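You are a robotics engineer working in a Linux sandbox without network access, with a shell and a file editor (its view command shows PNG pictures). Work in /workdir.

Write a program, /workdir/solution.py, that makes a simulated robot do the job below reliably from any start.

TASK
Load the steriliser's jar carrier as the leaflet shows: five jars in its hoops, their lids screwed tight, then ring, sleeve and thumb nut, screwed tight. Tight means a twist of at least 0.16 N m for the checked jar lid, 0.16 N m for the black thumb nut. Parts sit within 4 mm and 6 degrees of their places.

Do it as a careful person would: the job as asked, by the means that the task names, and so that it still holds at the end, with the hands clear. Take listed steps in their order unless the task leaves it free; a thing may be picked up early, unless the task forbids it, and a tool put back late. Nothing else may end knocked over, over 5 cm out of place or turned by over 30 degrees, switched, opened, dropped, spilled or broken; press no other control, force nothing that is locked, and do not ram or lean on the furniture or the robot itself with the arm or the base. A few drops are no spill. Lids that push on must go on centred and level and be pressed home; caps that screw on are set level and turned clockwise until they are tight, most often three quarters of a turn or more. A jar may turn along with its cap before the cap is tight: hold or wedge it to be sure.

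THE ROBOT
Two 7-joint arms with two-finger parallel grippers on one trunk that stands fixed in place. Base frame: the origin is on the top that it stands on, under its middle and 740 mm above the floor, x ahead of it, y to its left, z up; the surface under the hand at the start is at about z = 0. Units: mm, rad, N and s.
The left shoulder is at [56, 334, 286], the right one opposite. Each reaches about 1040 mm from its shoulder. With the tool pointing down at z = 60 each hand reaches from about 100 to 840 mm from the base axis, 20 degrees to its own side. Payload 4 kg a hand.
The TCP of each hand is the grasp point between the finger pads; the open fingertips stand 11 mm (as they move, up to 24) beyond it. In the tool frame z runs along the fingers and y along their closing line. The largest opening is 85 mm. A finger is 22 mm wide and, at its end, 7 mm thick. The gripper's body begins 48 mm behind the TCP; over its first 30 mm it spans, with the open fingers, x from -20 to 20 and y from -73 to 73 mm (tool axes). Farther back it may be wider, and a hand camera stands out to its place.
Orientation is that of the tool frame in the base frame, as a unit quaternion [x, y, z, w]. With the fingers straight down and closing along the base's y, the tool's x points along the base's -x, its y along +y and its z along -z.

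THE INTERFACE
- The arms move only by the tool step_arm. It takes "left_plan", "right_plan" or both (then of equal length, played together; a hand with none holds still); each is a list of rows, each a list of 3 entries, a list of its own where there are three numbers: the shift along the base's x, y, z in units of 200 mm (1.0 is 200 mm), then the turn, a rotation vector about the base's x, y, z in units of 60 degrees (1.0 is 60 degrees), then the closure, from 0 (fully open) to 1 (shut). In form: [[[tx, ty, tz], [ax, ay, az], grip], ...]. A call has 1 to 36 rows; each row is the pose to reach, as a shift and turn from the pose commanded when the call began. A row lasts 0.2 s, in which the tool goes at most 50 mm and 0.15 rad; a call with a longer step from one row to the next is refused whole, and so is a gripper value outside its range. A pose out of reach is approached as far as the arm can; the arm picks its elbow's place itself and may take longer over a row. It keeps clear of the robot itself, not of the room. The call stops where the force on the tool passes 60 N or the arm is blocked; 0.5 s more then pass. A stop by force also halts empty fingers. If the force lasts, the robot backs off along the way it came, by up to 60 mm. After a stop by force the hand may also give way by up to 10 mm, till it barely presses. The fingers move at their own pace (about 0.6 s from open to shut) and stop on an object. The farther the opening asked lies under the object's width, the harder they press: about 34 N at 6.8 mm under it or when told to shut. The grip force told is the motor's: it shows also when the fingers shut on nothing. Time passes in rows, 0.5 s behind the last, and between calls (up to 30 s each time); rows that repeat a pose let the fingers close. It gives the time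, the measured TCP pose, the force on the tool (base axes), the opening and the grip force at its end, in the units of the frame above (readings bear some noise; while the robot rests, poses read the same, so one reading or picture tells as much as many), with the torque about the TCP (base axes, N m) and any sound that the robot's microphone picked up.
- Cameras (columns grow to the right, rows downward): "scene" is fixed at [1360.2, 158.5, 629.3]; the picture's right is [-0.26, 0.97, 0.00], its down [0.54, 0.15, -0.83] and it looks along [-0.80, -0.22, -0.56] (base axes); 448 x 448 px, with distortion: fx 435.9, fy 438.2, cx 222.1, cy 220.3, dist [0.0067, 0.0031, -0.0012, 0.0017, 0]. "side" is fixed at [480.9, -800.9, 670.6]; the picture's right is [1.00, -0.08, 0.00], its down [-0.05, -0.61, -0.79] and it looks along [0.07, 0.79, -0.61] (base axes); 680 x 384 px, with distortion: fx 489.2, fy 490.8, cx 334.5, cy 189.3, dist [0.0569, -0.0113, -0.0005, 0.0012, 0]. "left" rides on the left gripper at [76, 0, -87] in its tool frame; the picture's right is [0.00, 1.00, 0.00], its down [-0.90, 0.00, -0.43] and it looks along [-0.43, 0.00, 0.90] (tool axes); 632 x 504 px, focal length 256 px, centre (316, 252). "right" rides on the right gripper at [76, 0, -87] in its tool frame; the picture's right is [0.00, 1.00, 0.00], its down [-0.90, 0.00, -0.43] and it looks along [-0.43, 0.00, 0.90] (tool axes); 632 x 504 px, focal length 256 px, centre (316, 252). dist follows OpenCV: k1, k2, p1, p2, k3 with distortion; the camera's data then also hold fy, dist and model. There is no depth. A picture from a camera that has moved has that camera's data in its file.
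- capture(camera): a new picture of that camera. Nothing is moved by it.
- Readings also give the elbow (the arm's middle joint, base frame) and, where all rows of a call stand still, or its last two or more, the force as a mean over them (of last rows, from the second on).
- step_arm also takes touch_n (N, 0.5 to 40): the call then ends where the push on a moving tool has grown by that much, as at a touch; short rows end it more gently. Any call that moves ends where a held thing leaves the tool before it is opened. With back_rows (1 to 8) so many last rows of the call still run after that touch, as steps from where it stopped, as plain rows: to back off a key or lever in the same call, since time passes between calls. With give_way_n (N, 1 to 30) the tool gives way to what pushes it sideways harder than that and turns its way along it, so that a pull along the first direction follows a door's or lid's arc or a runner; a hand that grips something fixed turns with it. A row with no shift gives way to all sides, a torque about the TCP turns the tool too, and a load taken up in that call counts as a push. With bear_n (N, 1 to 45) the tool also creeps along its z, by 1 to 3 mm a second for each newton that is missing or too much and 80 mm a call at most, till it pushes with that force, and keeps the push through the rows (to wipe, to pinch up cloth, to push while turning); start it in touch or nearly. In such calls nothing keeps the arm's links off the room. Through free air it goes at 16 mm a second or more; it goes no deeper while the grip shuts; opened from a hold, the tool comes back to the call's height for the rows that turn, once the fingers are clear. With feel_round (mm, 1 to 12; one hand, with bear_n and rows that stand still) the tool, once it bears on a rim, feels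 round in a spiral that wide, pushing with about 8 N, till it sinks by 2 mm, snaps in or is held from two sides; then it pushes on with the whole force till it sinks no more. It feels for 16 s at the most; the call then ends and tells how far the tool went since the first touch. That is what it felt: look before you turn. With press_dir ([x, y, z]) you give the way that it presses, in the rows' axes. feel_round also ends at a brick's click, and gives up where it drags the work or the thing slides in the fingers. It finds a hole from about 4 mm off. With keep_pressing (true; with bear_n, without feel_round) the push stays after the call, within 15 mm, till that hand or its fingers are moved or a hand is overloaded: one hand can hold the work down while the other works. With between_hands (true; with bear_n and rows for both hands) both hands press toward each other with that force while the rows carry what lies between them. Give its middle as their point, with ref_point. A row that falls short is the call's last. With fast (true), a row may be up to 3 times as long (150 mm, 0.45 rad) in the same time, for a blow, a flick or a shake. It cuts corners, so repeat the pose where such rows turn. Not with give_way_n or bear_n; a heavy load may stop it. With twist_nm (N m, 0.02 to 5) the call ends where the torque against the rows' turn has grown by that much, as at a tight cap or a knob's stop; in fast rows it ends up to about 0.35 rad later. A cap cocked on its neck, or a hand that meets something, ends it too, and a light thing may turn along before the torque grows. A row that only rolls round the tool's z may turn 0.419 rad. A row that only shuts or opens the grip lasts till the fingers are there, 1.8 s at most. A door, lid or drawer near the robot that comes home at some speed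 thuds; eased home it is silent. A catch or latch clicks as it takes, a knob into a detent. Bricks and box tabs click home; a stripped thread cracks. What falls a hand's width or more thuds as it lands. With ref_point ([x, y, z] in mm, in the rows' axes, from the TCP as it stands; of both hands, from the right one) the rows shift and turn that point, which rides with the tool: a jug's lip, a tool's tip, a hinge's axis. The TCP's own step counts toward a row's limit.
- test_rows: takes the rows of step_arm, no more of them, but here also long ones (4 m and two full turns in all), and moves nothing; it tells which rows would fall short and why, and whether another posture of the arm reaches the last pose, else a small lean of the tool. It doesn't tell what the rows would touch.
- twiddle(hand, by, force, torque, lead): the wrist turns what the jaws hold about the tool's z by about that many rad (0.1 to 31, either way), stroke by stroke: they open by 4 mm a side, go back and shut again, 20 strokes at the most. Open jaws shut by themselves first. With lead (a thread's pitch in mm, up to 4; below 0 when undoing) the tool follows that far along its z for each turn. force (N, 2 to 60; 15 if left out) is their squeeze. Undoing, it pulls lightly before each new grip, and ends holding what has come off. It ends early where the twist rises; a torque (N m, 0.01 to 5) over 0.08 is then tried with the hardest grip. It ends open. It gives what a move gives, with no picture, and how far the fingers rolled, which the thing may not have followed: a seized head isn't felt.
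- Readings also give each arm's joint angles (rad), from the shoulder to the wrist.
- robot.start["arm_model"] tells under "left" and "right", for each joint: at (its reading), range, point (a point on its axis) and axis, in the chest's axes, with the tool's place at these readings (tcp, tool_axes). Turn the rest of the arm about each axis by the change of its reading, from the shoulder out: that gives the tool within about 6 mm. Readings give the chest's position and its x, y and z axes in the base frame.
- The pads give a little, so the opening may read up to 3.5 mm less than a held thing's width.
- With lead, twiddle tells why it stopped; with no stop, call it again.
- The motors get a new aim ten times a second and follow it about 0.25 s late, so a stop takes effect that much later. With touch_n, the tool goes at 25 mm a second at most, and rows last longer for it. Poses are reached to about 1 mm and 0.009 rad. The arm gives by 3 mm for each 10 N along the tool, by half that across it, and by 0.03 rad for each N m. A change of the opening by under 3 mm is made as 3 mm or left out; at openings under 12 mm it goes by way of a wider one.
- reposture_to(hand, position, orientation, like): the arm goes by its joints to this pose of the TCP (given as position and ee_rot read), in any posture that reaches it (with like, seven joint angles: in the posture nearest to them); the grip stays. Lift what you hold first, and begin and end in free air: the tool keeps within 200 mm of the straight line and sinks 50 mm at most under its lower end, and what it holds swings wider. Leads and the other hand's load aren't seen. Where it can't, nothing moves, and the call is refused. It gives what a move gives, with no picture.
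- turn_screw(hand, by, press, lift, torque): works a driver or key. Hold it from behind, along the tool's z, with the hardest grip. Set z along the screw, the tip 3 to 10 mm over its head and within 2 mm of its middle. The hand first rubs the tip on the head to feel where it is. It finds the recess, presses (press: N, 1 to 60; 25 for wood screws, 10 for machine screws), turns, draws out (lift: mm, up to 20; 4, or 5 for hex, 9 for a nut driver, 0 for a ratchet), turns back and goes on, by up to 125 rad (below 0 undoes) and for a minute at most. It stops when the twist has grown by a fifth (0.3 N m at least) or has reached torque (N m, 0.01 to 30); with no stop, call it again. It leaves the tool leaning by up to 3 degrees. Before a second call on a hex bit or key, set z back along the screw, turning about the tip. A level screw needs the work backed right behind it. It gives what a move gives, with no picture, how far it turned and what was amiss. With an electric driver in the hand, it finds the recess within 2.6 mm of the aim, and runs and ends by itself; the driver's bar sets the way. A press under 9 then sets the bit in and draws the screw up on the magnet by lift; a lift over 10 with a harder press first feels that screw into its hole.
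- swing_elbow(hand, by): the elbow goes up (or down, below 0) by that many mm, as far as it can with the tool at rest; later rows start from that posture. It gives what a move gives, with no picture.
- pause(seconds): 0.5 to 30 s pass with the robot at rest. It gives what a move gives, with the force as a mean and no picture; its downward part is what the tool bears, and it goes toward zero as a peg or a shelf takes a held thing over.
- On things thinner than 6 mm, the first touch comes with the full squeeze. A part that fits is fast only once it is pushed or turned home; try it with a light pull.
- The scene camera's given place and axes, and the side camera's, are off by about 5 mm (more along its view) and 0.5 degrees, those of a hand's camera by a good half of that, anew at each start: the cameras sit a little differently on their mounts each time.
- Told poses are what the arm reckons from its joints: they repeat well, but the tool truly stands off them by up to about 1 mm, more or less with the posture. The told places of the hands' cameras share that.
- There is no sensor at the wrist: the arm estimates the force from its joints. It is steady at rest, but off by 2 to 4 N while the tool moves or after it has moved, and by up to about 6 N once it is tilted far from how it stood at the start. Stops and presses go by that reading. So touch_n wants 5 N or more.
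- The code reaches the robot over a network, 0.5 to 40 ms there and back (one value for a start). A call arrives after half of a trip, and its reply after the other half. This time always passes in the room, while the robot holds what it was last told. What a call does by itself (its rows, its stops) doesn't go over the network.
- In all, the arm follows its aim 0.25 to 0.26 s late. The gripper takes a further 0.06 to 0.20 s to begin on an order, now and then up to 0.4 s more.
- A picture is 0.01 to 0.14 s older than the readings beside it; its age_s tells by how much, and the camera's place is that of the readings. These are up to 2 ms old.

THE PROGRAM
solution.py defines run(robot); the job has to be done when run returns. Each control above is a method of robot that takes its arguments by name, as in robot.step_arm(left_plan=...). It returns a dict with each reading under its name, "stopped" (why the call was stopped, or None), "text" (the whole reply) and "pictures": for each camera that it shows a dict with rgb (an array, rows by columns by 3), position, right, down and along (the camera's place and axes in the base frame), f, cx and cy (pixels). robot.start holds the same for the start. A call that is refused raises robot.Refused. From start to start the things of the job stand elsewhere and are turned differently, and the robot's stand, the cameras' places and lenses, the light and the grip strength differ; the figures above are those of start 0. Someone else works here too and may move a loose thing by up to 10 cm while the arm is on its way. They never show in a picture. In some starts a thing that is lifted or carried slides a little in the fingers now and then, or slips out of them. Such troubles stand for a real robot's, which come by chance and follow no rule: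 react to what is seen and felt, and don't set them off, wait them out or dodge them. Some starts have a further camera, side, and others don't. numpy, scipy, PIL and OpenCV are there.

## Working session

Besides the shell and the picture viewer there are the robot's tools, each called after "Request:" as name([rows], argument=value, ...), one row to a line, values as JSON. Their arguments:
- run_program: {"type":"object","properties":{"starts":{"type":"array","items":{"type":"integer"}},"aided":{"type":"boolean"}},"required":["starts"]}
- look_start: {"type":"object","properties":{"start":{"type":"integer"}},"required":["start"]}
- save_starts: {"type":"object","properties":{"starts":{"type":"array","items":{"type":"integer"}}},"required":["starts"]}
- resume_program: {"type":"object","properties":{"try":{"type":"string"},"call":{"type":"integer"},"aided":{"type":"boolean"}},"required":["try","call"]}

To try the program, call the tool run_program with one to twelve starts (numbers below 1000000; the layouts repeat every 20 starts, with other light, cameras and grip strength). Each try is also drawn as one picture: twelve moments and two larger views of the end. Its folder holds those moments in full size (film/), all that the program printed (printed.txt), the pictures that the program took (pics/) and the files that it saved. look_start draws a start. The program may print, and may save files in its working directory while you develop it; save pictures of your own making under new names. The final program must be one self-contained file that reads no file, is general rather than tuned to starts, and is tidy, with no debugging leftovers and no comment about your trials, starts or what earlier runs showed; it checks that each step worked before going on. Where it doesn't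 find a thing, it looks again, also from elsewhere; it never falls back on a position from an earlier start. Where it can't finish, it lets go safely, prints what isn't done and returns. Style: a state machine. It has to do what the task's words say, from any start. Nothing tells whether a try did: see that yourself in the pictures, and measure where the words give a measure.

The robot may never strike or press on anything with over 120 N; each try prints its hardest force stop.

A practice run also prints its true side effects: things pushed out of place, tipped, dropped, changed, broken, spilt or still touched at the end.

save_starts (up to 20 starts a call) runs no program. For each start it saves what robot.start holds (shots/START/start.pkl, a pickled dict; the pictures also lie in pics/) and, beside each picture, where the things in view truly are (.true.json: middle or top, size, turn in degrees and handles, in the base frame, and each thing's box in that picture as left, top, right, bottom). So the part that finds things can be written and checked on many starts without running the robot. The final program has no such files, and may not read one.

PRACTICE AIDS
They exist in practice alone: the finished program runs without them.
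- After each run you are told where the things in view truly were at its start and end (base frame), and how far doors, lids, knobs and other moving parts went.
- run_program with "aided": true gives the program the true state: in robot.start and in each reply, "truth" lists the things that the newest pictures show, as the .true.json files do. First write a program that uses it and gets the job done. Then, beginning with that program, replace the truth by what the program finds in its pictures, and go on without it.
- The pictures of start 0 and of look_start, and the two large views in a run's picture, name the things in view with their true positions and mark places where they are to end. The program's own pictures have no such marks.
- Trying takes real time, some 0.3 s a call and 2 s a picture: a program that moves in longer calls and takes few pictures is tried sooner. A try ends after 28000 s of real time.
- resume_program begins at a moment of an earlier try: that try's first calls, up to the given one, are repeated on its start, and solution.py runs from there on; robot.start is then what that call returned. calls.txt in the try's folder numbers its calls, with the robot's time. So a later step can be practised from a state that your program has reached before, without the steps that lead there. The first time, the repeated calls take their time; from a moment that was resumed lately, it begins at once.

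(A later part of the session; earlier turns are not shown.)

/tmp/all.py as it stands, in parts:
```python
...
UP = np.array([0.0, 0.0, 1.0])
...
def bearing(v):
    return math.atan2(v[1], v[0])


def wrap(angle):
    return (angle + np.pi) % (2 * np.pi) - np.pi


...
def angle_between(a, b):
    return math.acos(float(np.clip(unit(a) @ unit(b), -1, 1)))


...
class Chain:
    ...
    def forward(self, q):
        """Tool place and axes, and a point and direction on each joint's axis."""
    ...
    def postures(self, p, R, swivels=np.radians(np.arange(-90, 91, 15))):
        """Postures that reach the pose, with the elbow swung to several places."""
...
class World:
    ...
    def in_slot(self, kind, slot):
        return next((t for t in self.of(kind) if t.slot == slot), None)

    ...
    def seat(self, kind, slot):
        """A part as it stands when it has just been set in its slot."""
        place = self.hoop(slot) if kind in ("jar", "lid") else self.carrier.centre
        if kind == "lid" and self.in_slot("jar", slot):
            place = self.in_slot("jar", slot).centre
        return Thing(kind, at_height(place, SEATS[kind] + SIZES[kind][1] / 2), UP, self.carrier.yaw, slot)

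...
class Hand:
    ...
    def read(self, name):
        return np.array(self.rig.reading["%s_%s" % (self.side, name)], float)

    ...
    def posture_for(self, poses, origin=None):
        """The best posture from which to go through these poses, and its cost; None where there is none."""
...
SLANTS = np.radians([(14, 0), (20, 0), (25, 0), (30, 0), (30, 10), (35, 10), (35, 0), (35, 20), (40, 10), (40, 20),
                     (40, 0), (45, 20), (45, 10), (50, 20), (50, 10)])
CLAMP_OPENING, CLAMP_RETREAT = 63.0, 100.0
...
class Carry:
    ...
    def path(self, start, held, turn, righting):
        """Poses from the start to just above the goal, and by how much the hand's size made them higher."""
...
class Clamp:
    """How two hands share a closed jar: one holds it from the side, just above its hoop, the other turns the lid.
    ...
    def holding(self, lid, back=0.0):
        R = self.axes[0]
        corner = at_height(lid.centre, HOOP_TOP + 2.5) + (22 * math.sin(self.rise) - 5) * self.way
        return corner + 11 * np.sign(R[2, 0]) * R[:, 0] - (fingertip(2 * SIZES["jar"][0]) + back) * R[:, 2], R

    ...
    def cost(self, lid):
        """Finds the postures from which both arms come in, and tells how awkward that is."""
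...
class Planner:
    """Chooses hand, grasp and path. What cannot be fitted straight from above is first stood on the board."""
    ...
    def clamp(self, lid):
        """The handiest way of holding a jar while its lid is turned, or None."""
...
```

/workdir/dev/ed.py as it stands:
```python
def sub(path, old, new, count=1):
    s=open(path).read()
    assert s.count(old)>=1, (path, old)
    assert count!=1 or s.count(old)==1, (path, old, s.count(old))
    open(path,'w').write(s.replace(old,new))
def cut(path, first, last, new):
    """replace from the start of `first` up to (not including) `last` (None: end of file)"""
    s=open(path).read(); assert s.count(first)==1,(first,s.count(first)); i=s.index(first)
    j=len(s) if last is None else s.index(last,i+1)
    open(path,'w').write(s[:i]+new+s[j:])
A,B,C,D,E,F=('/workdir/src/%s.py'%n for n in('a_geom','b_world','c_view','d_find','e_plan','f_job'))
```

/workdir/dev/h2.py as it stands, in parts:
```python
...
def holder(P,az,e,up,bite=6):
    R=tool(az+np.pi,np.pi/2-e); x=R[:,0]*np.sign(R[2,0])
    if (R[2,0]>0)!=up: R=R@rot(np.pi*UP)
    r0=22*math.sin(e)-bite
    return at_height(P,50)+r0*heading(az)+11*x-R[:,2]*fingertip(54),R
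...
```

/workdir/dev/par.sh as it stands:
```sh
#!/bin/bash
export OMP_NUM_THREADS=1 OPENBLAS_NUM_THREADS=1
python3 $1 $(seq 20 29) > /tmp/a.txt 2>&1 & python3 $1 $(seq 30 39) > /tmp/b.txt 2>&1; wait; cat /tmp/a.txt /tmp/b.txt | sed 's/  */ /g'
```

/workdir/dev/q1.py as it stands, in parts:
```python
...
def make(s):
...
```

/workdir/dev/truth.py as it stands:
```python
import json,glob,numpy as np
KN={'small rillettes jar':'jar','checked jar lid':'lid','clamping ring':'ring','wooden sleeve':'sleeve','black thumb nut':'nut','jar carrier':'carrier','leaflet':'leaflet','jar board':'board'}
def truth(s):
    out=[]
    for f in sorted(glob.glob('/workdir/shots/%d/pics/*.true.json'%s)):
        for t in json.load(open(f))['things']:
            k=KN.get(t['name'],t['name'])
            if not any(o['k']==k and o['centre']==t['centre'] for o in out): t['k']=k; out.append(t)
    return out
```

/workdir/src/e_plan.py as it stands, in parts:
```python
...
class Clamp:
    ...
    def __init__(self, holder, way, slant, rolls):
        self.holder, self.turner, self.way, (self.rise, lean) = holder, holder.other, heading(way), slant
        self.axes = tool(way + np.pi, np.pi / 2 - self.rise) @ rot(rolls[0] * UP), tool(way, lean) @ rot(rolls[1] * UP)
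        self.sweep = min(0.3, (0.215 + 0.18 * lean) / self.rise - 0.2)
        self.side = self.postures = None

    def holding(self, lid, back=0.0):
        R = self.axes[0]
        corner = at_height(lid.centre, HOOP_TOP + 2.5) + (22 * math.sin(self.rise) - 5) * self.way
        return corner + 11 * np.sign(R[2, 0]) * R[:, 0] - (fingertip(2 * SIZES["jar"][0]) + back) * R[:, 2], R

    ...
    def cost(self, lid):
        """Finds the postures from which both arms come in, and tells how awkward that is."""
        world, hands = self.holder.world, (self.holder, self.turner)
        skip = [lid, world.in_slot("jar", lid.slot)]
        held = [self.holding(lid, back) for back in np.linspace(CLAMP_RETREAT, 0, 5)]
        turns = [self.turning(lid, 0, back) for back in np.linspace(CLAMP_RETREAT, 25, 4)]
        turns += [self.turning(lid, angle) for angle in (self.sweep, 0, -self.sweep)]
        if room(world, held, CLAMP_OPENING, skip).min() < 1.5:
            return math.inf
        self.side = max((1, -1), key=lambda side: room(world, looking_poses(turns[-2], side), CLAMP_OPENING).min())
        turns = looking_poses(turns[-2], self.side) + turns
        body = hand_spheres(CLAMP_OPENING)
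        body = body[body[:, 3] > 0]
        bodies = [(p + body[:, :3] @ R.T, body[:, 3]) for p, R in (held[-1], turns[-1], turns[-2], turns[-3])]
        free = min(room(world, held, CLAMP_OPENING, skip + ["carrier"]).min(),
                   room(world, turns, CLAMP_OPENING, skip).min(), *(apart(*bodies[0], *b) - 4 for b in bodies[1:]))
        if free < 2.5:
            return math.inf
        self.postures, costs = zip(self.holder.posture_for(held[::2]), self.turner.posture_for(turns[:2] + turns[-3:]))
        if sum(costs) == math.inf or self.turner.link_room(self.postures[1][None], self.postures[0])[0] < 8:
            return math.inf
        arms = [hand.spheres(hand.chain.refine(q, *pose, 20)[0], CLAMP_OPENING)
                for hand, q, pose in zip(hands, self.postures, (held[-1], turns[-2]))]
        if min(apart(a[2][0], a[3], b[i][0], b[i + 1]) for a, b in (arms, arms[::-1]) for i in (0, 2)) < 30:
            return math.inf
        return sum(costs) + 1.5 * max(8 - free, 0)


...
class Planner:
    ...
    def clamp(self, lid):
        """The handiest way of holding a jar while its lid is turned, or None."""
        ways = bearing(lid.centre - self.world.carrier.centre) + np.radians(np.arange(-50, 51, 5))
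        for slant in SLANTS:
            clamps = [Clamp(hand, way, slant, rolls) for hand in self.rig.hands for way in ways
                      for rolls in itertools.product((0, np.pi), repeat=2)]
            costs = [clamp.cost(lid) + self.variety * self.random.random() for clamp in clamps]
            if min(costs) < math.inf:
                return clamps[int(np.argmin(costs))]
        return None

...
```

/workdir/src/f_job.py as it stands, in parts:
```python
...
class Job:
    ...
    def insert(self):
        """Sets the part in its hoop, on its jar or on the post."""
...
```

```bash
cd /workdir && cat src/d_find.py
```

```text
# ---------------------------------------------------------------- the round parts, known by their outlines

NEAR, FAR, SIDE = range(3)
FINE, MEDIUM, COARSE = 0.7, 1.4, None


class Outline:
    """The edges of a round part.

    Each is given as (NEAR or FAR arc, or SIDE lines; height above the foot, or its span; radius; the end from
    which alone it shows, or 0; how light, redness and yellowness typically step outwards; how plain it is).
    """

    def __init__(self, look, density):
        rows, (size, height) = [], SIZES[look.split()[-1]]
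        for arc, z, radius, end, *weights in EDGES[look]:
            low, high = z if arc == SIDE else (z, z)
            count = max(int((high - low if arc == SIDE else 3.2 * radius) * density / size), 4)
            for t in (np.arange(count) + 0.5) / count:
                level = low + (high - low) * t - height / 2
                if arc == SIDE:
                    rows += [(level, radius, 0, way, 0, 0, way * (high - low) / count, end, *weights)
                             for way in (-1, 1)]
                elif arc == NEAR:
                    rows += [(level, radius, 0, 2 * t - 1, 0, 2 / count, 0, end, *weights)]
                else:
                    rows += [(level, radius, 2 * np.pi * t, 1 - 2 * t, 2 * np.pi / count, -2 / count, 0, end, *weights)]
        self.table = np.array(rows, np.float32).T
        self.weights = self.table[8:]

    def pieces(self, view, centres, axes):
        """Points and tangents in the camera's axes, for many poses at once."""
        level, radius, angle, by_limb, sweep, sweep_by_limb, rise, end = self.table[:8]
        place, frame = view.camera()
        centres, axes = ((centres - place) @ frame).astype(np.float32), (axes @ frame).astype(np.float32)
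        above = -(centres * axes).sum(1, keepdims=True)
        facing = -centres - above * axes + np.float32(1e-3)
        away = np.linalg.norm(facing, axis=1, keepdims=True)
        facing /= away
        centres, axes, facing, beside = (a.T[..., None] for a in (centres, axes, facing, np.cross(axes, facing)))
        limb = np.arccos(np.minimum(radius / away, 1))
        angle = angle + by_limb * limb
        cos, sin = radius * np.cos(angle), radius * np.sin(angle)
        tangents = (cos * beside - sin * facing) * (sweep + sweep_by_limb * limb) + rise * axes * (limb > 0)
        return centres + level * axes + cos * facing + sin * beside, tangents * ((above - level) * end >= 0)


EDGES = {
    "jar": [(NEAR, 66, 23.5, 0, 1.1, -.8, -.9, .6), (FAR, 66, 23.5, 1, 1.1, -1.1, -1.1, .8),
            (FAR, 66, 20.4, 1, -.5, .6, .7, .3), (FAR, 51.5, 23.5, 1, .8, -.4, -.3, .4),
            (NEAR, 44.2, 24.6, 0, 1.2, -1, -.4, .7), (NEAR, 3.5, 24.5, 0, -.4, .7, .4, .3),
            (NEAR, 2.5, 27, 0, 1, -.8, -.8, .8), (SIDE, (3, 51), 27.2, 0, .2, -.4, -.5, .5)],
    "lying jar": [(NEAR, 66, 23.4, 0, -.1, .4, .6, .4), (FAR, 66, 23.5, 1, .6, -.6, -.7, .7),
                  (NEAR, 52, 23.5, 0, -.5, .4, .4, .3), (NEAR, 44.2, 24.4, 0, .8, -.7, -.5, .5),
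                  (NEAR, 4.5, 22.7, 0, .7, -.2, -.3, .4), (FAR, 4.5, 23, -1, .6, -.9, -.6, .4),
                  (NEAR, 1.5, 26.3, 0, .4, -.5, -.5, .3), (SIDE, (3, 51), 27.2, 0, .2, -.3, -.5, .7),
                  (SIDE, (6, 44), 24.7, 0, 0, .6, -.1, .3), (SIDE, (57, 66), 23.3, 0, -.7, .4, 0, .4)],
    "lid": [(NEAR, 10.4, 25.9, 1, 1.2, -1, -.5, .7), (FAR, 10.4, 25.9, 1, 1, -.4, -1.1, .6),
            (NEAR, .7, 26.2, 0, -.5, 1, -.6, .6), (SIDE, (0, 10.5), 26.5, 0, 0, .6, -.7, .3)],
    "sleeve": [(NEAR, 39.5, 4.4, 1, -1.2, .7, -.1, .8), (FAR, 39.5, 4.4, 1, -1.1, .7, 0, .7),
               (NEAR, 40, 10, 0, 1, -.8, -.7, .7), (FAR, 40, 10.1, 1, .9, -.5, -.2, .7),
               (NEAR, 0, 9.7, 0, -.4, .7, .6, .5), (SIDE, (0, 40), 9.8, 0, -.1, .4, .4, .5)],
    "lying sleeve": [(NEAR, 40, 10, 0, -.9, .6, 0, .6), (FAR, 40, 10, 1, -.4, .5, .3, .3),
                     (NEAR, 0, 10, 0, .9, -.6, 0, .6), (FAR, 0, 10, -1, .4, -.5, -.3, .3),
                     (SIDE, (0, 40), 9.8, 0, .8, -.1, .3, .5)],
    "nut": [(NEAR, 17.2, 3.9, 1, -1.2, -.4, -.5, .8), (FAR, 17.2, 3.9, 1, -1.2, -.2, -.4, .7),
            (NEAR, 16.5, 15.2, 0, .3, -.7, -.7, .3), (FAR, 16, 15.2, 1, -.7, -.7, -.8, .6),
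            (NEAR, 1.5, 15, 0, -.6, -.3, -.4, .3), (SIDE, (0, 17), 15.3, 0, -.7, -.5, -.6, .5)],
    "ring": [(NEAR, 22.3, 4, 1, -1.2, .3, .2, .8), (FAR, 22.3, 4, 1, -1.2, .3, .2, .8),
             (NEAR, 22, 11, 1, 1, -.6, -.5, .6), (FAR, 22, 11.3, 1, .8, -.8, -.8, .5),
             (NEAR, 3.3, 57.4, 1, -1.1, 1, 1, .7), (FAR, 3.3, 57.4, 1, -1, 1, 1, .7),
             (NEAR, 3.3, 74.2, 1, 1.1, -1.1, -1.1, .9), (FAR, 3.3, 74.2, 1, 1.1, -1.1, -1.1, .8)]}
OUTLINES = {(look, fine): Outline(look, 8 if fine else 2.2) for look in EDGES for fine in (False, True)}


def agreement(look, sights, centres, axes, scale=FINE):
    """How well the pictures show a part's edges for each pose: about one where it is, zero elsewhere."""
    outline = OUTLINES[look, scale == FINE]
    total, usual = np.zeros(len(centres)), np.full(len(centres), 30.0)
    for view, seen in sights:
        pixels = view.project(centres)
        near = np.flatnonzero((np.abs(pixels / view.middle - 1) < 1.15).all(1))
        if len(near):
            found, length = view.along_edges(*outline.pieces(view, centres[near], axes[near]), scale, seen)
            total[near] += sum((edge * length) @ weight for edge, weight in zip(found, outline.weights))
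            usual[near] += length @ (outline.weights ** 2).sum(0)
    return total / usual


def freedom(shifts=(), turns=()):
    """The ways in which a pose may vary, each as long as it is likely to."""
    return np.array([np.r_[shift, 0, 0, 0] for shift in shifts] + [np.r_[0, 0, 0, turn] for turn in turns])


def fit(thing, sights, ways, scale=FINE, rounds=12, count=120):
    """The pose near the thing's that agrees best with the pictures, and how well."""
    def poses(tries):
        change = tries @ ways
        return thing.centre + change[:, :3], Rotation.from_rotvec(change[:, 3:]).apply(thing.axis)

    def score(tries):
        return agreement(thing.look, sights, *poses(tries), scale) - 0.002 * (tries ** 2).sum(1)

    best, value = climb(score, np.zeros(len(ways)), np.ones(len(ways)), rounds, count)
    centres, axes = poses(best[None])
    return Thing(thing.kind, centres[0], axes[0], thing.spin), value


def refit(thing, sights, ways):
    """Fits to blurred edges first and then to sharp ones."""
    rounds = 4 + len(ways)
    return fit(fit(thing, sights, ways, MEDIUM, rounds, 80)[0], sights, 0.45 * ways, FINE, rounds, 80)


def in_sight(view, thing, others):
    """Where the picture shows neither the gripper nor anything that stands in front of the thing."""
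    lens = view.camera()[0]
    return view.beside([other for other in others if other is not thing
                        and norm(other.top - lens) < norm(thing.top - lens)])


# ---------------------------------------------------------------- straight edges: board, leaflet, spokes

def stitches(corners, weights, spacing):
    """Points and tangents along the lines from corner to corner, and how the edge there looks."""
    rows = []
    for a, b in zip(np.array(corners, float), np.array(corners[1:], float)):
        count = int(norm(b - a) / spacing) + 1
        rows += [np.r_[a + (b - a) * (k + 0.5) / count, (b - a) / count, weights] for k in range(count)]
    return np.array(rows, np.float32).T


BOARD_EDGES = stitches([(*(BOARD_HALF - 1) * signs, BOARD_TOP) for signs in
                        ((-1, -1), (1, -1), (1, 1), (-1, 1), (-1, -1))], (-.3, -.1, -.55, .55), 22)
LEAFLET_EDGES = stitches([(-210, 38, 265), (-210, -95, 3), (210, -95, 3), (210, 38, 265)], (1, -1.1, -1.1, .8), 18)
SPOKE_EDGES = np.hstack([stitches([rot(k * FIFTH * UP) @ (x, 3.6 * side, 0) for x in (17, 54)[::-side]],
                                  (1, -1, -1, .7), 6) for k in range(5) for side in (-1, 1)])


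def line_agreement(edges, sights, places, yaws, scale):
    """How well the pictures show these edges for each place and turn about the vertical."""
    turns = Rotation.from_rotvec(np.outer(yaws, UP)).as_matrix()
    total, usual = 0, 100
    for view, seen in sights:
        lens, frame = view.camera()
        local = (frame.T @ turns).astype(np.float32)
        points = local @ edges[:3] + ((places - lens) @ frame).astype(np.float32)[..., None]
        found, length = view.along_edges(*(a.transpose(1, 0, 2) for a in (points, local @ edges[3:6])), scale, seen)
        total = total + sum((edge * length) @ weight for edge, weight in zip(found, edges[6:]))
        usual = usual + length @ (edges[6:] ** 2).sum(0)
    return total / np.sqrt(usual) / np.sqrt(len(sights))


def search_flat(edges, views, centre, yaws, alongs, acrosses):
    """The board or the leaflet: first the line it stands along, then its place on that line."""
    sights = [(view, view.clear) for view in views]

    def score(tries, scale=MEDIUM):
        at = complex(*centre[:2]) + (tries[:, 0] + 1j * tries[:, 1]) * np.exp(1j * tries[:, 2])
        return line_agreement(edges, sights, np.column_stack([at.real, at.imag, 0 * at.real]), tries[:, 2], scale)

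    def better(start):
        tries = start + np.outer(alongs, (1, 0, 0))
        rough, _ = climb(score, tries[score(tries).argmax()], (8, 4, 0.02), 6, 64)
        return climb(lambda tries: score(tries, FINE), rough, (2, 1.5, 0.005), 6, 64)

    tries = np.stack(np.meshgrid([0.0], acrosses, yaws), -1).reshape(-1, 3)
    (along, side, yaw), value = max(map(better, peaks(tries * (1, 1, 300), score(tries), 20, 5) / (1, 1, 300)),
                                    key=lambda result: result[1])
    return Flat(*(centre + rot(yaw * UP) @ (along, side, 0))[:2], yaw), value


def peaks(places, values, apart, count):
    """The best places, each at some distance from the better ones."""
    kept, values = [], values.copy()
    while len(kept) < count and values.max() > -np.inf:
        kept.append(places[values.argmax()])
        values[np.linalg.norm(places[:, :3] - kept[-1][:3], axis=1) < apart] = -np.inf
    return np.array(kept)


def find_furniture(world, views):
    """Finds the board under the carrier and the leaflet behind it."""
    board, sure = search_flat(BOARD_EDGES, views, world.carrier.centre, np.arange(0, np.pi, 0.015),
                              np.arange(-250, 251, 5.0), np.arange(-90, 91, 5.0))
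    if heading(board.yaw + np.pi / 2) @ board.centre > 0:
        board.yaw -= np.pi
    leaflet, surer = search_flat(LEAFLET_EDGES, views, board.to_base((0, 330, 0)),
                                 board.yaw + np.arange(-0.5, 0.5, 0.018), np.arange(-300, 301, 5.0),
                                 np.arange(-100, 140, 4.0))
    if sure < 6.5 or surer < 11.5:
        raise Trouble("the board or the leaflet could not be made out")
    world.board, world.leaflet, world.pegs = board, leaflet, [board.to_base((320, 10, 0))]


def spokes_turn(ring, sights):
    """The ring's turn about the vertical."""
    yaws = np.arange(0, FIFTH, 0.01)
    places = np.tile(ring.foot + UP * RING_THICKNESS, (len(yaws), 1))
    return float(yaws[line_agreement(SPOKE_EDGES, sights, places, yaws, FINE).argmax()])


# ---------------------------------------------------------------- looking for parts

AXES = np.eye(3)


def astride(world, kind, places):
    """Centres and axes of a flat part that leans from the table on the board's edge."""
    radius, height = SIZES[kind]
    local = world.board.to_local(places)[:, :2]
    beyond = np.abs(local) - BOARD_HALF
    out = np.maximum(beyond, 0) + 1e-3 * (beyond == beyond.max(1, keepdims=True))
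    away = np.linalg.norm(out, axis=1)
    out = np.pad(np.sign(local) * out / away[:, None], ((0, 0), (0, 1))) @ rot(world.board.yaw * UP).T
    tilt = np.full(len(places), 0.4)
    for _ in range(4):
        tilt = np.arctan2(BOARD_TOP, away - height / 2 * np.sin(tilt) + radius * np.cos(tilt))
    sin, cos = np.sin(tilt)[:, None], np.cos(tilt)[:, None]
    return places * (1, 1, 0) + UP * (radius * sin + height / 2 * cos), UP * cos + out * sin


def resting_poses(world, look, places):
    """Centres and axes that a part may have at these places."""
    kind = look.split()[-1]
    radius, height = SIZES[kind]
    inside = -box_distance(world.board.to_local(places)[:, :2], BOARD_HALF)
    floor = places + np.outer(inside > 0, UP * BOARD_TOP)
    if look != kind:
        axes = np.array([heading(a) for a in np.arange(0, np.pi * (2 if kind == "jar" else 1), np.pi / 9)])
        return np.repeat(floor + UP * radius, len(axes), axis=0), np.tile(axes, (len(places), 1))
    poses = [(floor + UP * height / 2, np.tile(UP, (len(places), 1)))]
    if kind in ("lid", "nut"):
        poses.append(astride(world, kind, places[(inside < 2) & (inside > -radius)]))
    return tuple(np.vstack(column) for column in zip(*poses))


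def at_rest(world, thing, sights):
    """The best fit among the poses near the thing's in which it would plainly rest, and how well it fits."""
    inside, results = world.within_board(thing.centre), []
    for floor in {BOARD_TOP * (inside > margin) for margin in (-4, 4)}:
        if thing.look != thing.kind:
            lying = Thing(thing.kind, at_height(thing.centre, floor + thing.radius), at_height(thing.axis, 0))
            results.append(refit(lying, sights, freedom(AXES[:2] * 1.5, [UP * 0.03])))
        else:
            level = Thing(thing.kind, at_height(thing.centre, floor + thing.height / 2))
            results.append(refit(level, sights, freedom(AXES[:2] * 2.5)))
    if thing.kind == "lid" and -thing.radius < inside < 3:
        def poses(tries):
            return astride(world, thing.kind, np.pad(tries, ((0, 0), (0, 1))))

        best, value = climb(lambda tries: agreement(thing.look, sights, *poses(tries)), thing.centre[:2], (2, 2), 7, 64)
        results.append((Thing(thing.kind, *(column[0] for column in poses(best[None]))), value))
    return max(results, key=lambda result: result[1])


def sights_of(thing, views, others):
    """The nearest views that show the thing, each with what of it is not hidden."""
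    views = sorted((view for view in views if view.shows(thing.centre)),
                   key=lambda view: norm(view.camera()[0] - thing.centre))
    return [(view, in_sight(view, thing, others)) for view in views[:5]]


def settle(world, thing, views, others):
    """Fits a loose part to the views, and tells how well it fits."""
    sights, give = sights_of(thing, views, others), 0.07 if thing.kind in ("lid", "nut") else 0.02
    if not sights:
        return thing, 0.0
    if thing.look != thing.kind:
        ways = freedom(AXES * vec(3, 3, 1), [UP * 0.12])
    else:
        ways = freedom(AXES * vec(2.5, 2.5, 1.5), AXES[:2] * give)
    thing, _ = fit(thing, sights, ways, COARSE, 7, 80)
    thing, value = refit(thing, sights, freedom(AXES * 1.3, np.array(across(thing.axis)) * 1.3 * give))
    resting, resting_value = at_rest(world, thing, sights)
    if resting_value > (0.96 if thing.kind == "nut" and thing.tilt > 0.2 else 0.76) * value:
        thing, value = resting, resting_value
    if thing.kind == "ring":
        thing.spin = spokes_turn(thing, sights)
    return thing, value


def candidates(world, look, views, count, others, places):
    """Fits of parts that look like this at the likeliest of the places, each with how well it fits."""
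    kind = look.split()[-1]
    centres, axes = resting_poses(world, look, places)
    sights = [(view, view.clear) for view in views]
    values = np.concatenate([agreement(look, sights, centres[i:i + 4000], axes[i:i + 4000], COARSE)
                             for i in range(0, len(centres), 4000)])
    guesses = [Thing(kind, pose[:3], pose[3:])
               for pose in peaks(np.hstack([centres, axes]), values, 0.8 * SIZES[kind][0] + 6, count)]
    if look == "lying jar":
        guesses += [Thing(kind, guess.centre + shift * guess.axis, -guess.axis) for guess in guesses
                    for shift in (-6, 6)]
    return [settle(world, guess, views, others) for guess in guesses]


def free_places(world, kind, step, others, around, reach):
    """A grid of places on and beside the board, or round a place, that nothing else takes up."""
    half = (540, 290) if around is None else (reach, reach)
    places = np.stack(np.meshgrid(*(np.arange(-h, h, step) for h in half), [0.0]), -1).reshape(-1, 3)
    places = world.board.to_base(places + (0, 20, 0)) if around is None else places + at_height(around, 0)
    free = (world.leaflet_distance(places + UP * 10) > 0) & (places[:, 0] > 40)
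    for centre, radius in [(world.carrier.centre, PLATE_RADIUS)] + [(t.centre, t.radius) for t in others]:
        free &= np.linalg.norm(places[:, :2] - centre[:2], axis=1) > radius + 0.5 * min(SIZES[kind])
    return places[free]


def search_parts(world, kind, views, count, others, around=None, reach=0):
    """Up to count loose parts of a kind, the surest first."""
    fits, kept = [], []
    for look, coarser, least in (kind, 1.0, 0.52), ("lying " + kind, 1.4, 0.66):
        places = free_places(world, kind, coarser * (3 if SIZES[kind][0] < 20 else 4), others, around, reach)
        if look in EDGES and len(places) and sum(margin > 0.3 for _, margin in fits) < count:
            found = candidates(world, look, views, count + (3 if around is None else 1), others, places)
            fits = [(thing, value - least) for thing, value in found] + fits
    for thing, margin in sorted(fits, key=lambda result: -result[1]):
        if margin > 0 and all(gap(thing.centre, other.centre) > 1.3 * other.radius for other in kept):
            thing.value=margin
            kept.append(thing)
    return kept[:count]


def measure_fitted(world, thing, views):
    """Fits a part that sits in the carrier to the views, and tells how well it fits."""
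    sights = sights_of(thing, views, [other for other in world.fitted()
                                      if other.kind != "ring" and gap(other.centre, thing.centre) > 12])
    if not sights:
        return thing, 0.0
    level = Thing(thing.kind, thing.centre, UP, thing.spin)
    found, value = refit(level, sights, freedom(AXES * vec(1.6, 1.6, 1.2)))
    if thing.kind == "ring":
        found.spin = spokes_turn(found, sights)
    return found, value


def measure_held(thing, view, R):
    """Fits a thing between the pads, where it can only slide and pivot, and tells how well it fits."""
    ways = freedom([2 * R[:, 0], 0.3 * R[:, 1], 2.5 * R[:, 2]], [0.05 * R[:, 1]])
    sights = [(view, view.clear)]
    found, value = refit(fit(thing, sights, 1.5 * ways, COARSE, 8, 80)[0], sights, ways)
    near, near_value = refit(thing, sights, 0.3 * ways)
    if near_value > 0.85 * value:
        found, value = near, near_value
    if thing.kind == "ring":
        found.spin = spokes_turn(found, sights)
    return found, value


# ---------------------------------------------------------------- keeping the picture of the table up to date

def rings_on_post(world, views):
    """The likeliest places of a carrier whose plate the ring hides, by that ring."""
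    ring = world.in_slot("ring", 0)
    places = ring.centre + np.stack(np.meshgrid(*[np.arange(-140, 141, 4.0)] * 2, [0.0]), -1).reshape(-1, 3)
    values = agreement("ring", [(view, view.clear) for view in views], places, np.tile(UP, (len(places), 1)), COARSE)
    for place in peaks(places, values, 20, 2):
        found, value = measure_fitted(world, Thing("ring", place), views)
        yield Flat(*found.centre[:2], found.spin - world.ring_turn(ring)), 20 * value


def hole_matches(world, views, hiding=()):
    """The carrier as each view shows it near where it is believed to be, and how surely."""
    matches = [match_holes(view, world.carrier, 6, 0.06, world.fitted() + list(hiding))[:2] for view in views]
    return [flat for flat, _ in matches], vec(*(sureness for _, sureness in matches))


def carrier_shows(world, views, hiding=()):
    """Whether the carrier is seen where it is believed to be, by its holes or by the uppermost parts in it."""
    if hole_matches(world, views, hiding)[1].max() > 11:
        return True
    parts = world.of("ring", True) or [world.in_slot("lid", jar.slot) or jar for jar in world.of("jar", True)]
    fits = [(part, *measure_fitted(world, part, views)) for part in parts]
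    values = [value * (gap(found.centre, part.centre) < 6) for part, found, value in fits if value]
    return bool(values) and np.mean(values) > 0.28


def locate_carrier(world, views, hiding=()):
    """Finds the carrier anywhere on the table."""
    if world.of("ring", True):
        guesses = list(rings_on_post(world, views))
    else:
        guesses = [guess for view in views for guess in carriers_in(view, vec(480, -30, 0), 320)]
    believed, tried = world.carrier, []
    for carrier, _ in sorted(guesses, key=lambda guess: -guess[1]):
        if len(tried) < 4 and all(gap(carrier.centre, other.centre) > 5 for other, _ in tried):
            world.move_carrier(carrier)
            sureness = (hole_matches(world, views, hiding)[1] ** 2).sum()
            tried.append((carrier, sureness * carrier_shows(world, views, hiding)))
            world.move_carrier(believed or carrier)
    carrier, sureness = max(tried, key=lambda result: result[1])
    if not sureness:
        world.carrier = believed
        raise Trouble("the carrier is not found")
    world.move_carrier(carrier)


def track_carrier(world, views):
    """Measures the carrier where it is believed to be."""
    if not carrier_shows(world, views):
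        raise Trouble("the carrier is no longer where it was")
    flats, sureness = hole_matches(world, views)
    places, weights = [(*flat.centre[:2], flat.yaw) for flat in flats], list(np.maximum(sureness - 4.5, 0))
    for ring in world.of("ring", True):
        places.append((*measure_fitted(world, ring, views)[0].centre[:2], world.carrier.yaw))
        weights.append(8)
    if sum(weights) > 1:
        world.move_carrier(Flat(*np.average(places, 0, weights)))


def note(world, kind, slot, found):
    """Notes what was found in a slot, or with None that it is empty."""
    thing = world.in_slot(kind, slot)
    if thing is not None and found is not None:
        thing.adopt(found)
    elif thing is not None:
        world.things.remove(thing)
    elif found is not None:
        found.slot = slot
        world.things.append(found)


def read_carrier(world, views):
    """Measures the parts in the carrier, and notes any that has got into its slot or out of it unawares."""
    for slot in range(0 if world.of("ring", True) else COUNTS["jar"]):
        (jar, as_jar), (lid, as_lid) = (measure_fitted(world, world.in_slot(kind, slot) or world.seat(kind, slot),
                                                       views) for kind in ("jar", "lid"))
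        if as_lid > max(0.42, as_jar + 0.1):
            note(world, "lid", slot, lid)
            note(world, "jar", slot, Thing("jar", at_height(lid.centre, SEATS["jar"] + jar.height / 2)))
        elif as_jar > max(0.45, as_lid + 0.1) or 0 < as_jar < 0.2 and as_lid < 0.3:
            note(world, "lid", slot, None)
            note(world, "jar", slot, jar if as_jar > 0.45 else None)
    for kind, below in ("ring", "lid"), ("sleeve", "ring"), ("nut", "sleeve"):
        thing = world.in_slot(kind, 0)
        if not world.free_slots(below) and (thing is None and not world.of(kind) or kind == "ring" and thing):
            found, value = measure_fitted(world, thing or world.seat(kind, 0), views)
            if value > 0.27 and gap(found.centre, world.carrier.centre) < 3.5:
                note(world, kind, 0, found)


def find_parts(world, views):
    """Finds the parts that are not yet in the carrier."""
    known = world.fitted()
    for kind in "ring", "jar", "lid", "nut", "sleeve":
        if world.free_slots(kind):
            known += search_parts(world, kind, views, len(world.free_slots(kind)), known)
    world.things = known
```

```bash
cd /workdir && cat > dev/h8.py <<'EOF'
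exec(open("/workdir/dev/h2.py").read().split("\nif __na"+"me")[0])
for s in map(int,sys.argv[1:]):
    s%=20; t0=time.time()
    w,rig=make(s); P=Planner(rig)
    w.things=[t for t in w.things if t.kind not in('jar','lid')]
    for k in range(5): w.things.append(w.seat('jar',k))
    for k in range(5): l=w.seat('lid',k); l.centre[2]=83; w.things.append(l)
    line='%2d:'%s
    for k in range(5):
        lid=w.in_slot('lid',k); c=P.clamp(lid); rad=bearing(lid.centre-w.carrier.centre)
        if c is None: line+=' | NONE'; continue
        wy=c.holder.chain.forward(c.postures[0])[2][0,5,1]*(1 if c.holder.side=='left' else -1)
        line+=' | %.0f e%.0f l%.0f %s d%.0f y%.0f c%.0f'%(np.degrees(rad),np.degrees(c.rise),np.degrees(angle_between(c.axes[1][:,2],-UP)),c.holder.side[0],np.degrees(wrap(bearing(c.way)-rad)),wy,c.cost(lid))
    print(line,'%.0fs'%(time.time()-t0),flush=True)
EOF
time dev/par.sh dev/h8.py
python3 - <<'EOF'
import sys; sys.path.insert(0,'/workdir/dev')
from truth import truth
import numpy as np
P=np.array([t['centre'] for s in range(20) for t in truth(s) if t['k'] in('jar','lid','ring','sleeve','nut')])
print(P.min(0),P.max(0))
for s in range(20):
    T={t['k']:t for t in truth(s)}
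    print(s,np.round(T['carrier']['centre'][:2]),np.round(T['board']['centre'][:2]),round(T['board']['yaw']),np.round(T['leaflet']['centre'][:2]),end=' | ')
EOF
```

```text
 0: | 135 e35 l0 r d45 y-36 c15 | -153 e14 l0 l d-5 y-196 c7 | -81 e14 l0 r d-30 y463 c5 | -9 e14 l0 r d-45 y357 c18 | 63 e14 l0 l d20 y459 c8 4s
 1: | 135 e35 l0 l d-45 y460 c9 | -153 e14 l0 l d5 y-190 c6 | -81 e14 l0 r d-35 y378 c5 | -9 e50 l10 r d-45 y177 c13 | 63 e14 l0 l d20 y530 c8 16s
 2: | -179 e45 l10 l d-30 y101 c9 | -107 e14 l0 r d-10 y478 c6 | -35 e14 l0 r d-35 y473 c9 | 37 e14 l0 l d35 y388 c8 | 109 e14 l0 l d0 y408 c5 7s
 3: | 134 e35 l0 r d45 y-77 c11 | -154 e14 l0 l d0 y-188 c7 | -82 e14 l0 r d-35 y412 c5 | -10 e30 l0 r d-45 y294 c11 | 62 e14 l0 l d20 y492 c8 8s
 4: | 135 e35 l0 r d40 y-67 c9 | -153 e14 l0 l d-5 y-196 c7 | -81 e14 l0 r d-30 y463 c6 | -9 e14 l0 r d-45 y357 c19 | 63 e14 l0 l d25 y462 c8 5s
 5: | 136 e30 l0 l d-45 y371 c11 | -152 e14 l0 l d-10 y-206 c7 | -80 e14 l0 r d-30 y501 c5 | -8 e14 l0 r d-45 y387 c18 | 64 e14 l0 l d20 y425 c8 4s
 6: | 180 e35 l0 l d-40 y97 c11 | -108 e14 l0 r d25 y604 c9 | -36 e25 l0 r d-40 y546 c11 | 36 e14 l0 l d30 y288 c8 | 108 e14 l0 l d-5 y337 c6 6s
 7: | 135 e35 l0 r d45 y-37 c11 | -153 e14 l0 l d-5 y-195 c7 | -81 e14 l0 r d-30 y462 c5 | -9 e14 l0 r d-45 y356 c18 | 63 e14 l0 l d25 y463 c8 4s
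 8: | 135 e45 l10 l d-40 y342 c7 | -153 e14 l0 l d-5 y-195 c7 | -81 e14 l0 r d-30 y462 c5 | -9 e14 l0 r d-45 y356 c18 | 63 e14 l0 l d10 y445 c8 5s
 9: | -135 e40 l0 r d45 y481 c11 | -63 e25 l0 r d-25 y551 c11 | 9 e40 l0 l d45 y175 c10 | 81 e14 l0 l d30 y349 c5 | 153 e14 l0 l d-40 y308 c8 15s
10: | 135 e35 l0 l d-45 y390 c10 | -153 e14 l0 l d-5 y-195 c7 | -81 e14 l0 r d-30 y462 c5 | -9 e14 l0 r d-45 y356 c18 | 63 e14 l0 l d15 y454 c8 4s
11: | 135 e35 l0 r d40 y-67 c9 | -153 e14 l0 l d-5 y-196 c7 | -81 e14 l0 r d-30 y463 c6 | -9 e14 l0 r d-45 y357 c19 | 63 e14 l0 l d25 y462 c8 4s
12: | 180 e40 l10 l d-40 y83 c13 | -108 e14 l0 r d25 y604 c10 | -36 e25 l0 r d-40 y546 c11 | 36 e14 l0 l d30 y288 c7 | 108 e14 l0 l d-5 y337 c5 7s
13: | 180 e40 l10 r d-30 y-136 c17 | -108 e14 l0 r d-5 y474 c6 | -36 e14 l0 r d-35 y461 c9 | 36 e14 l0 l d35 y401 c7 | 108 e14 l0 l d0 y427 c5 5s
14: | 135 e30 l0 l d-40 y408 c8 | -153 e14 l0 l d-5 y-195 c7 | -81 e14 l0 r d-30 y462 c6 | -9 e14 l0 r d-45 y356 c19 | 63 e14 l0 l d25 y463 c8 4s
15: | 180 e40 l0 l d-45 y111 c13 | -108 e14 l0 r d25 y597 c9 | -36 e25 l0 r d-40 y539 c11 | 36 e14 l0 l d30 y294 c8 | 108 e14 l0 l d-5 y344 c6 7s
16: | 135 e35 l0 l d-45 y390 c10 | -153 e14 l0 l d-5 y-195 c7 | -81 e14 l0 r d-30 y462 c5 | -9 e14 l0 r d-45 y356 c18 | 63 e14 l0 l d15 y454 c8 4s
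17: | -47 e14 l0 r d-25 y420 c8 | 25 e30 l0 l d45 y401 c10 | 97 e14 l0 l d0 y500 c8 | 169 e14 l0 l d40 y-165 c9 | -119 e14 l0 r d5 y413 c6 6s
18: | 135 e40 l0 r d45 y-72 c11 | -153 e20 l0 l d0 y-188 c7 | -81 e14 l0 r d-25 y439 c6 | -9 e14 l0 r d-40 y298 c13 | 63 e14 l0 l d25 y498 c8 5s
19: | 135 e35 l10 r d35 y-98 c10 | -153 e25 l0 l d-10 y-154 c12 | -81 e14 l0 r d-30 y462 c6 | -9 e14 l0 r d-45 y356 c19 | 63 e14 l0 l d20 y460 c8 6s
[ 172. -457.    5.] [923. 425.  45.]
0 [463. -11.] [488. -35.] 45 [275. 186.] | 1 [534.  60.] [559.  35.] 45 [308. 216.] | 2 [497. -46.] [532. -45.] 91 [211.  17.] | 3 [502.  23.] [527.  -2.] 44 [324. 233.] | 4 [463. -11.] [488. -35.] 45 [242. 193.] | 5 [431. -47.] [456. -72.] 46 [247. 192.] | 6 [ 485. -130.] [ 520. -130.] 90 [185. -43.] | 7 [463. -10.] [488. -35.] 45 [266. 196.] | 8 [463. -10.] [488. -35.] 45 [323. 213.] | 9 [ 506. -103.] [530. -78.] 135 [ 281. -245.] | 10 [463. -10.] [488. -35.] 45 [286. 215.] | 11 [463. -11.] [488. -35.] 45 [252. 195.] | 12 [ 485. -130.] [ 520. -130.] 90 [208.  -2.] | 13 [485. -30.] [520. -30.] 90 [190.  10.] | 14 [463. -10.] [488. -35.] 45 [259. 225.] | 15 [ 487. -123.] [ 522. -123.] 90 [221. -43.] | 16 [463. -10.] [488. -35.] 45 [293. 232.] | 17 [522.  23.] [523.   0.] 45 [253. 207.] | 18 [428.  25.] [453.   0.] 45 [212. 181.] | 19 [463. -10.] [488. -35.] 45 [250. 206.] | 
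real	1m14.090s
user	2m4.280s
sys	0m1.879s
```

```bash
cd /workdir && cp -r src v/src_025 && python3 - <<'EOF'
exec(open('/workdir/dev/ed.py').read())
sub(E,'''        self.postures, costs = zip(self.holder.posture_for(held[::2]), self.turner.posture_for(turns[:2] + turns[-3:]))
''','''        self.postures, costs = zip(*(hand.posture_for(poses, hand.parked)
                                     for hand, poses in zip(hands, (held[::2], turns[:2] + turns[-3:]))))
''')
sub(E,'''        self.side = self.postures = None
''','''        self.side = self.postures = None

    def crossing(self, lid):
        """How far the holder's wrist is on the other arm's side of the robot."""
        return -self.holding(lid, self.holder.chain.hand + CLAMP_RETREAT)[0][1] * np.sign(self.holder.chain.shoulder[1])
''')
sub(E,'''        for slant in SLANTS:
            clamps = [Clamp(hand, way, slant, rolls) for hand in self.rig.hands for way in ways
                      for rolls in itertools.product((0, np.pi), repeat=2)]
            costs = [clamp.cost(lid) + self.variety * self.random.random() for clamp in clamps]
            if min(costs) < math.inf:
''','''        for crossed, slant in itertools.product((False, True), SLANTS):
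            clamps = [Clamp(hand, way, slant, rolls) for hand in self.rig.hands for way in ways
                      for rolls in itertools.product((0, np.pi), repeat=2)]
            clamps = [clamp for clamp in clamps if (clamp.crossing(lid) > 110) == crossed]
            costs = [clamp.cost(lid) + self.variety * self.random.random() for clamp in clamps]
            if min(costs, default=math.inf) < math.inf:
''')
EOF
time dev/par.sh dev/h8.py
```

```text
 0: | 135 e35 l0 r d45 y-36 c15 | -153 e14 l0 r d45 y435 c15 | -81 e14 l0 r d-30 y463 c5 | -9 e14 l0 r d-45 y357 c18 | 63 e14 l0 l d20 y459 c8 3s
 1: | 135 e35 l0 l d-45 y460 c9 | -153 e14 l0 r d35 y336 c7 | -81 e14 l0 r d-35 y378 c5 | -9 e50 l10 r d-45 y177 c13 | 63 e14 l0 l d20 y530 c8 12s
 2: | -179 e45 l10 l d-30 y101 c9 | -107 e14 l0 r d-10 y478 c6 | -35 e14 l0 r d-35 y473 c9 | 37 e14 l0 l d35 y388 c8 | 109 e14 l0 l d0 y408 c5 5s
 3: | 134 e35 l0 r d45 y-77 c11 | -154 e14 l0 r d45 y398 c12 | -82 e14 l0 r d-35 y412 c5 | -10 e30 l0 r d-45 y294 c11 | 62 e14 l0 l d20 y492 c8 5s
 4: | 135 e35 l0 r d40 y-67 c9 | -153 e14 l0 r d45 y435 c15 | -81 e14 l0 r d-30 y463 c6 | -9 e14 l0 r d-45 y357 c19 | 63 e14 l0 l d25 y462 c8 3s
 5: | 136 e30 l0 l d-45 y371 c11 | -152 e40 l10 l d-30 y-67 c10 | -80 e14 l0 r d-30 y501 c5 | -8 e14 l0 r d-45 y387 c18 | 64 e14 l0 l d20 y425 c8 7s
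 6: | 180 e35 l0 l d-40 y97 c11 | -108 e14 l0 r d25 y604 c9 | -36 e25 l0 r d-40 y546 c11 | 36 e14 l0 l d30 y288 c8 | 108 e14 l0 l d-5 y337 c6 3s
 7: | 135 e35 l0 r d45 y-37 c11 | -153 e35 l10 l d-20 y-83 c10 | -81 e14 l0 r d-30 y462 c5 | -9 e14 l0 r d-45 y356 c18 | 63 e14 l0 l d25 y463 c8 5s
 8: | 135 e45 l10 l d-40 y342 c7 | -153 e14 l0 r d45 y434 c15 | -81 e14 l0 r d-30 y462 c5 | -9 e14 l0 r d-45 y356 c18 | 63 e14 l0 l d10 y445 c8 3s
 9: | -135 e40 l0 r d45 y481 c11 | -63 e25 l0 r d-25 y551 c11 | 9 e40 l0 l d45 y175 c10 | 81 e14 l0 l d30 y349 c5 | 153 e14 l0 l d-40 y308 c8 10s
10: | 135 e35 l0 l d-45 y390 c10 | -153 e35 l10 l d-20 y-83 c10 | -81 e14 l0 r d-30 y462 c5 | -9 e14 l0 r d-45 y356 c18 | 63 e14 l0 l d15 y454 c8 6s
11: | 135 e35 l0 r d40 y-67 c9 | -153 e35 l10 l d-20 y-84 c10 | -81 e14 l0 r d-30 y463 c6 | -9 e14 l0 r d-45 y357 c19 | 63 e14 l0 l d25 y462 c8 6s
12: | 180 e40 l10 l d-40 y83 c13 | -108 e14 l0 r d25 y604 c10 | -36 e25 l0 r d-40 y546 c11 | 36 e14 l0 l d30 y288 c7 | 108 e14 l0 l d-5 y337 c5 4s
13: | 180 e45 l10 r d-25 y-100 c10 | -108 e14 l0 r d-5 y474 c6 | -36 e14 l0 r d-35 y461 c9 | 36 e14 l0 l d35 y401 c7 | 108 e14 l0 l d0 y427 c5 4s
14: | 135 e30 l0 l d-40 y408 c8 | -153 e35 l10 l d-20 y-83 c10 | -81 e14 l0 r d-30 y462 c6 | -9 e14 l0 r d-45 y356 c19 | 63 e14 l0 l d25 y463 c8 5s
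15: | 180 e40 l0 l d-45 y111 c13 | -108 e14 l0 r d25 y597 c9 | -36 e25 l0 r d-40 y539 c11 | 36 e14 l0 l d30 y294 c8 | 108 e14 l0 l d-5 y344 c6 4s
16: | 135 e35 l0 l d-45 y390 c10 | -153 e35 l10 l d-20 y-83 c10 | -81 e14 l0 r d-30 y462 c5 | -9 e14 l0 r d-45 y356 c18 | 63 e14 l0 l d15 y454 c8 6s
17: | -47 e14 l0 r d-25 y420 c8 | 25 e30 l0 l d45 y401 c10 | 97 e14 l0 l d0 y500 c8 | 169 e25 l0 l d30 y-91 c11 | -119 e14 l0 r d5 y413 c6 4s
18: | 135 e40 l0 r d45 y-72 c11 | -153 e35 l10 l d-10 y-108 c11 | -81 e14 l0 r d-25 y439 c6 | -9 e14 l0 r d-40 y298 c13 | 63 e14 l0 l d25 y498 c8 5s
19: | 135 e35 l10 r d35 y-98 c10 | -153 e35 l10 l d-20 y-83 c10 | -81 e14 l0 r d-30 y462 c6 | -9 e14 l0 r d-45 y356 c19 | 63 e14 l0 l d20 y460 c8 6s
real	0m56.619s
user	1m46.359s
sys	0m1.020s
```

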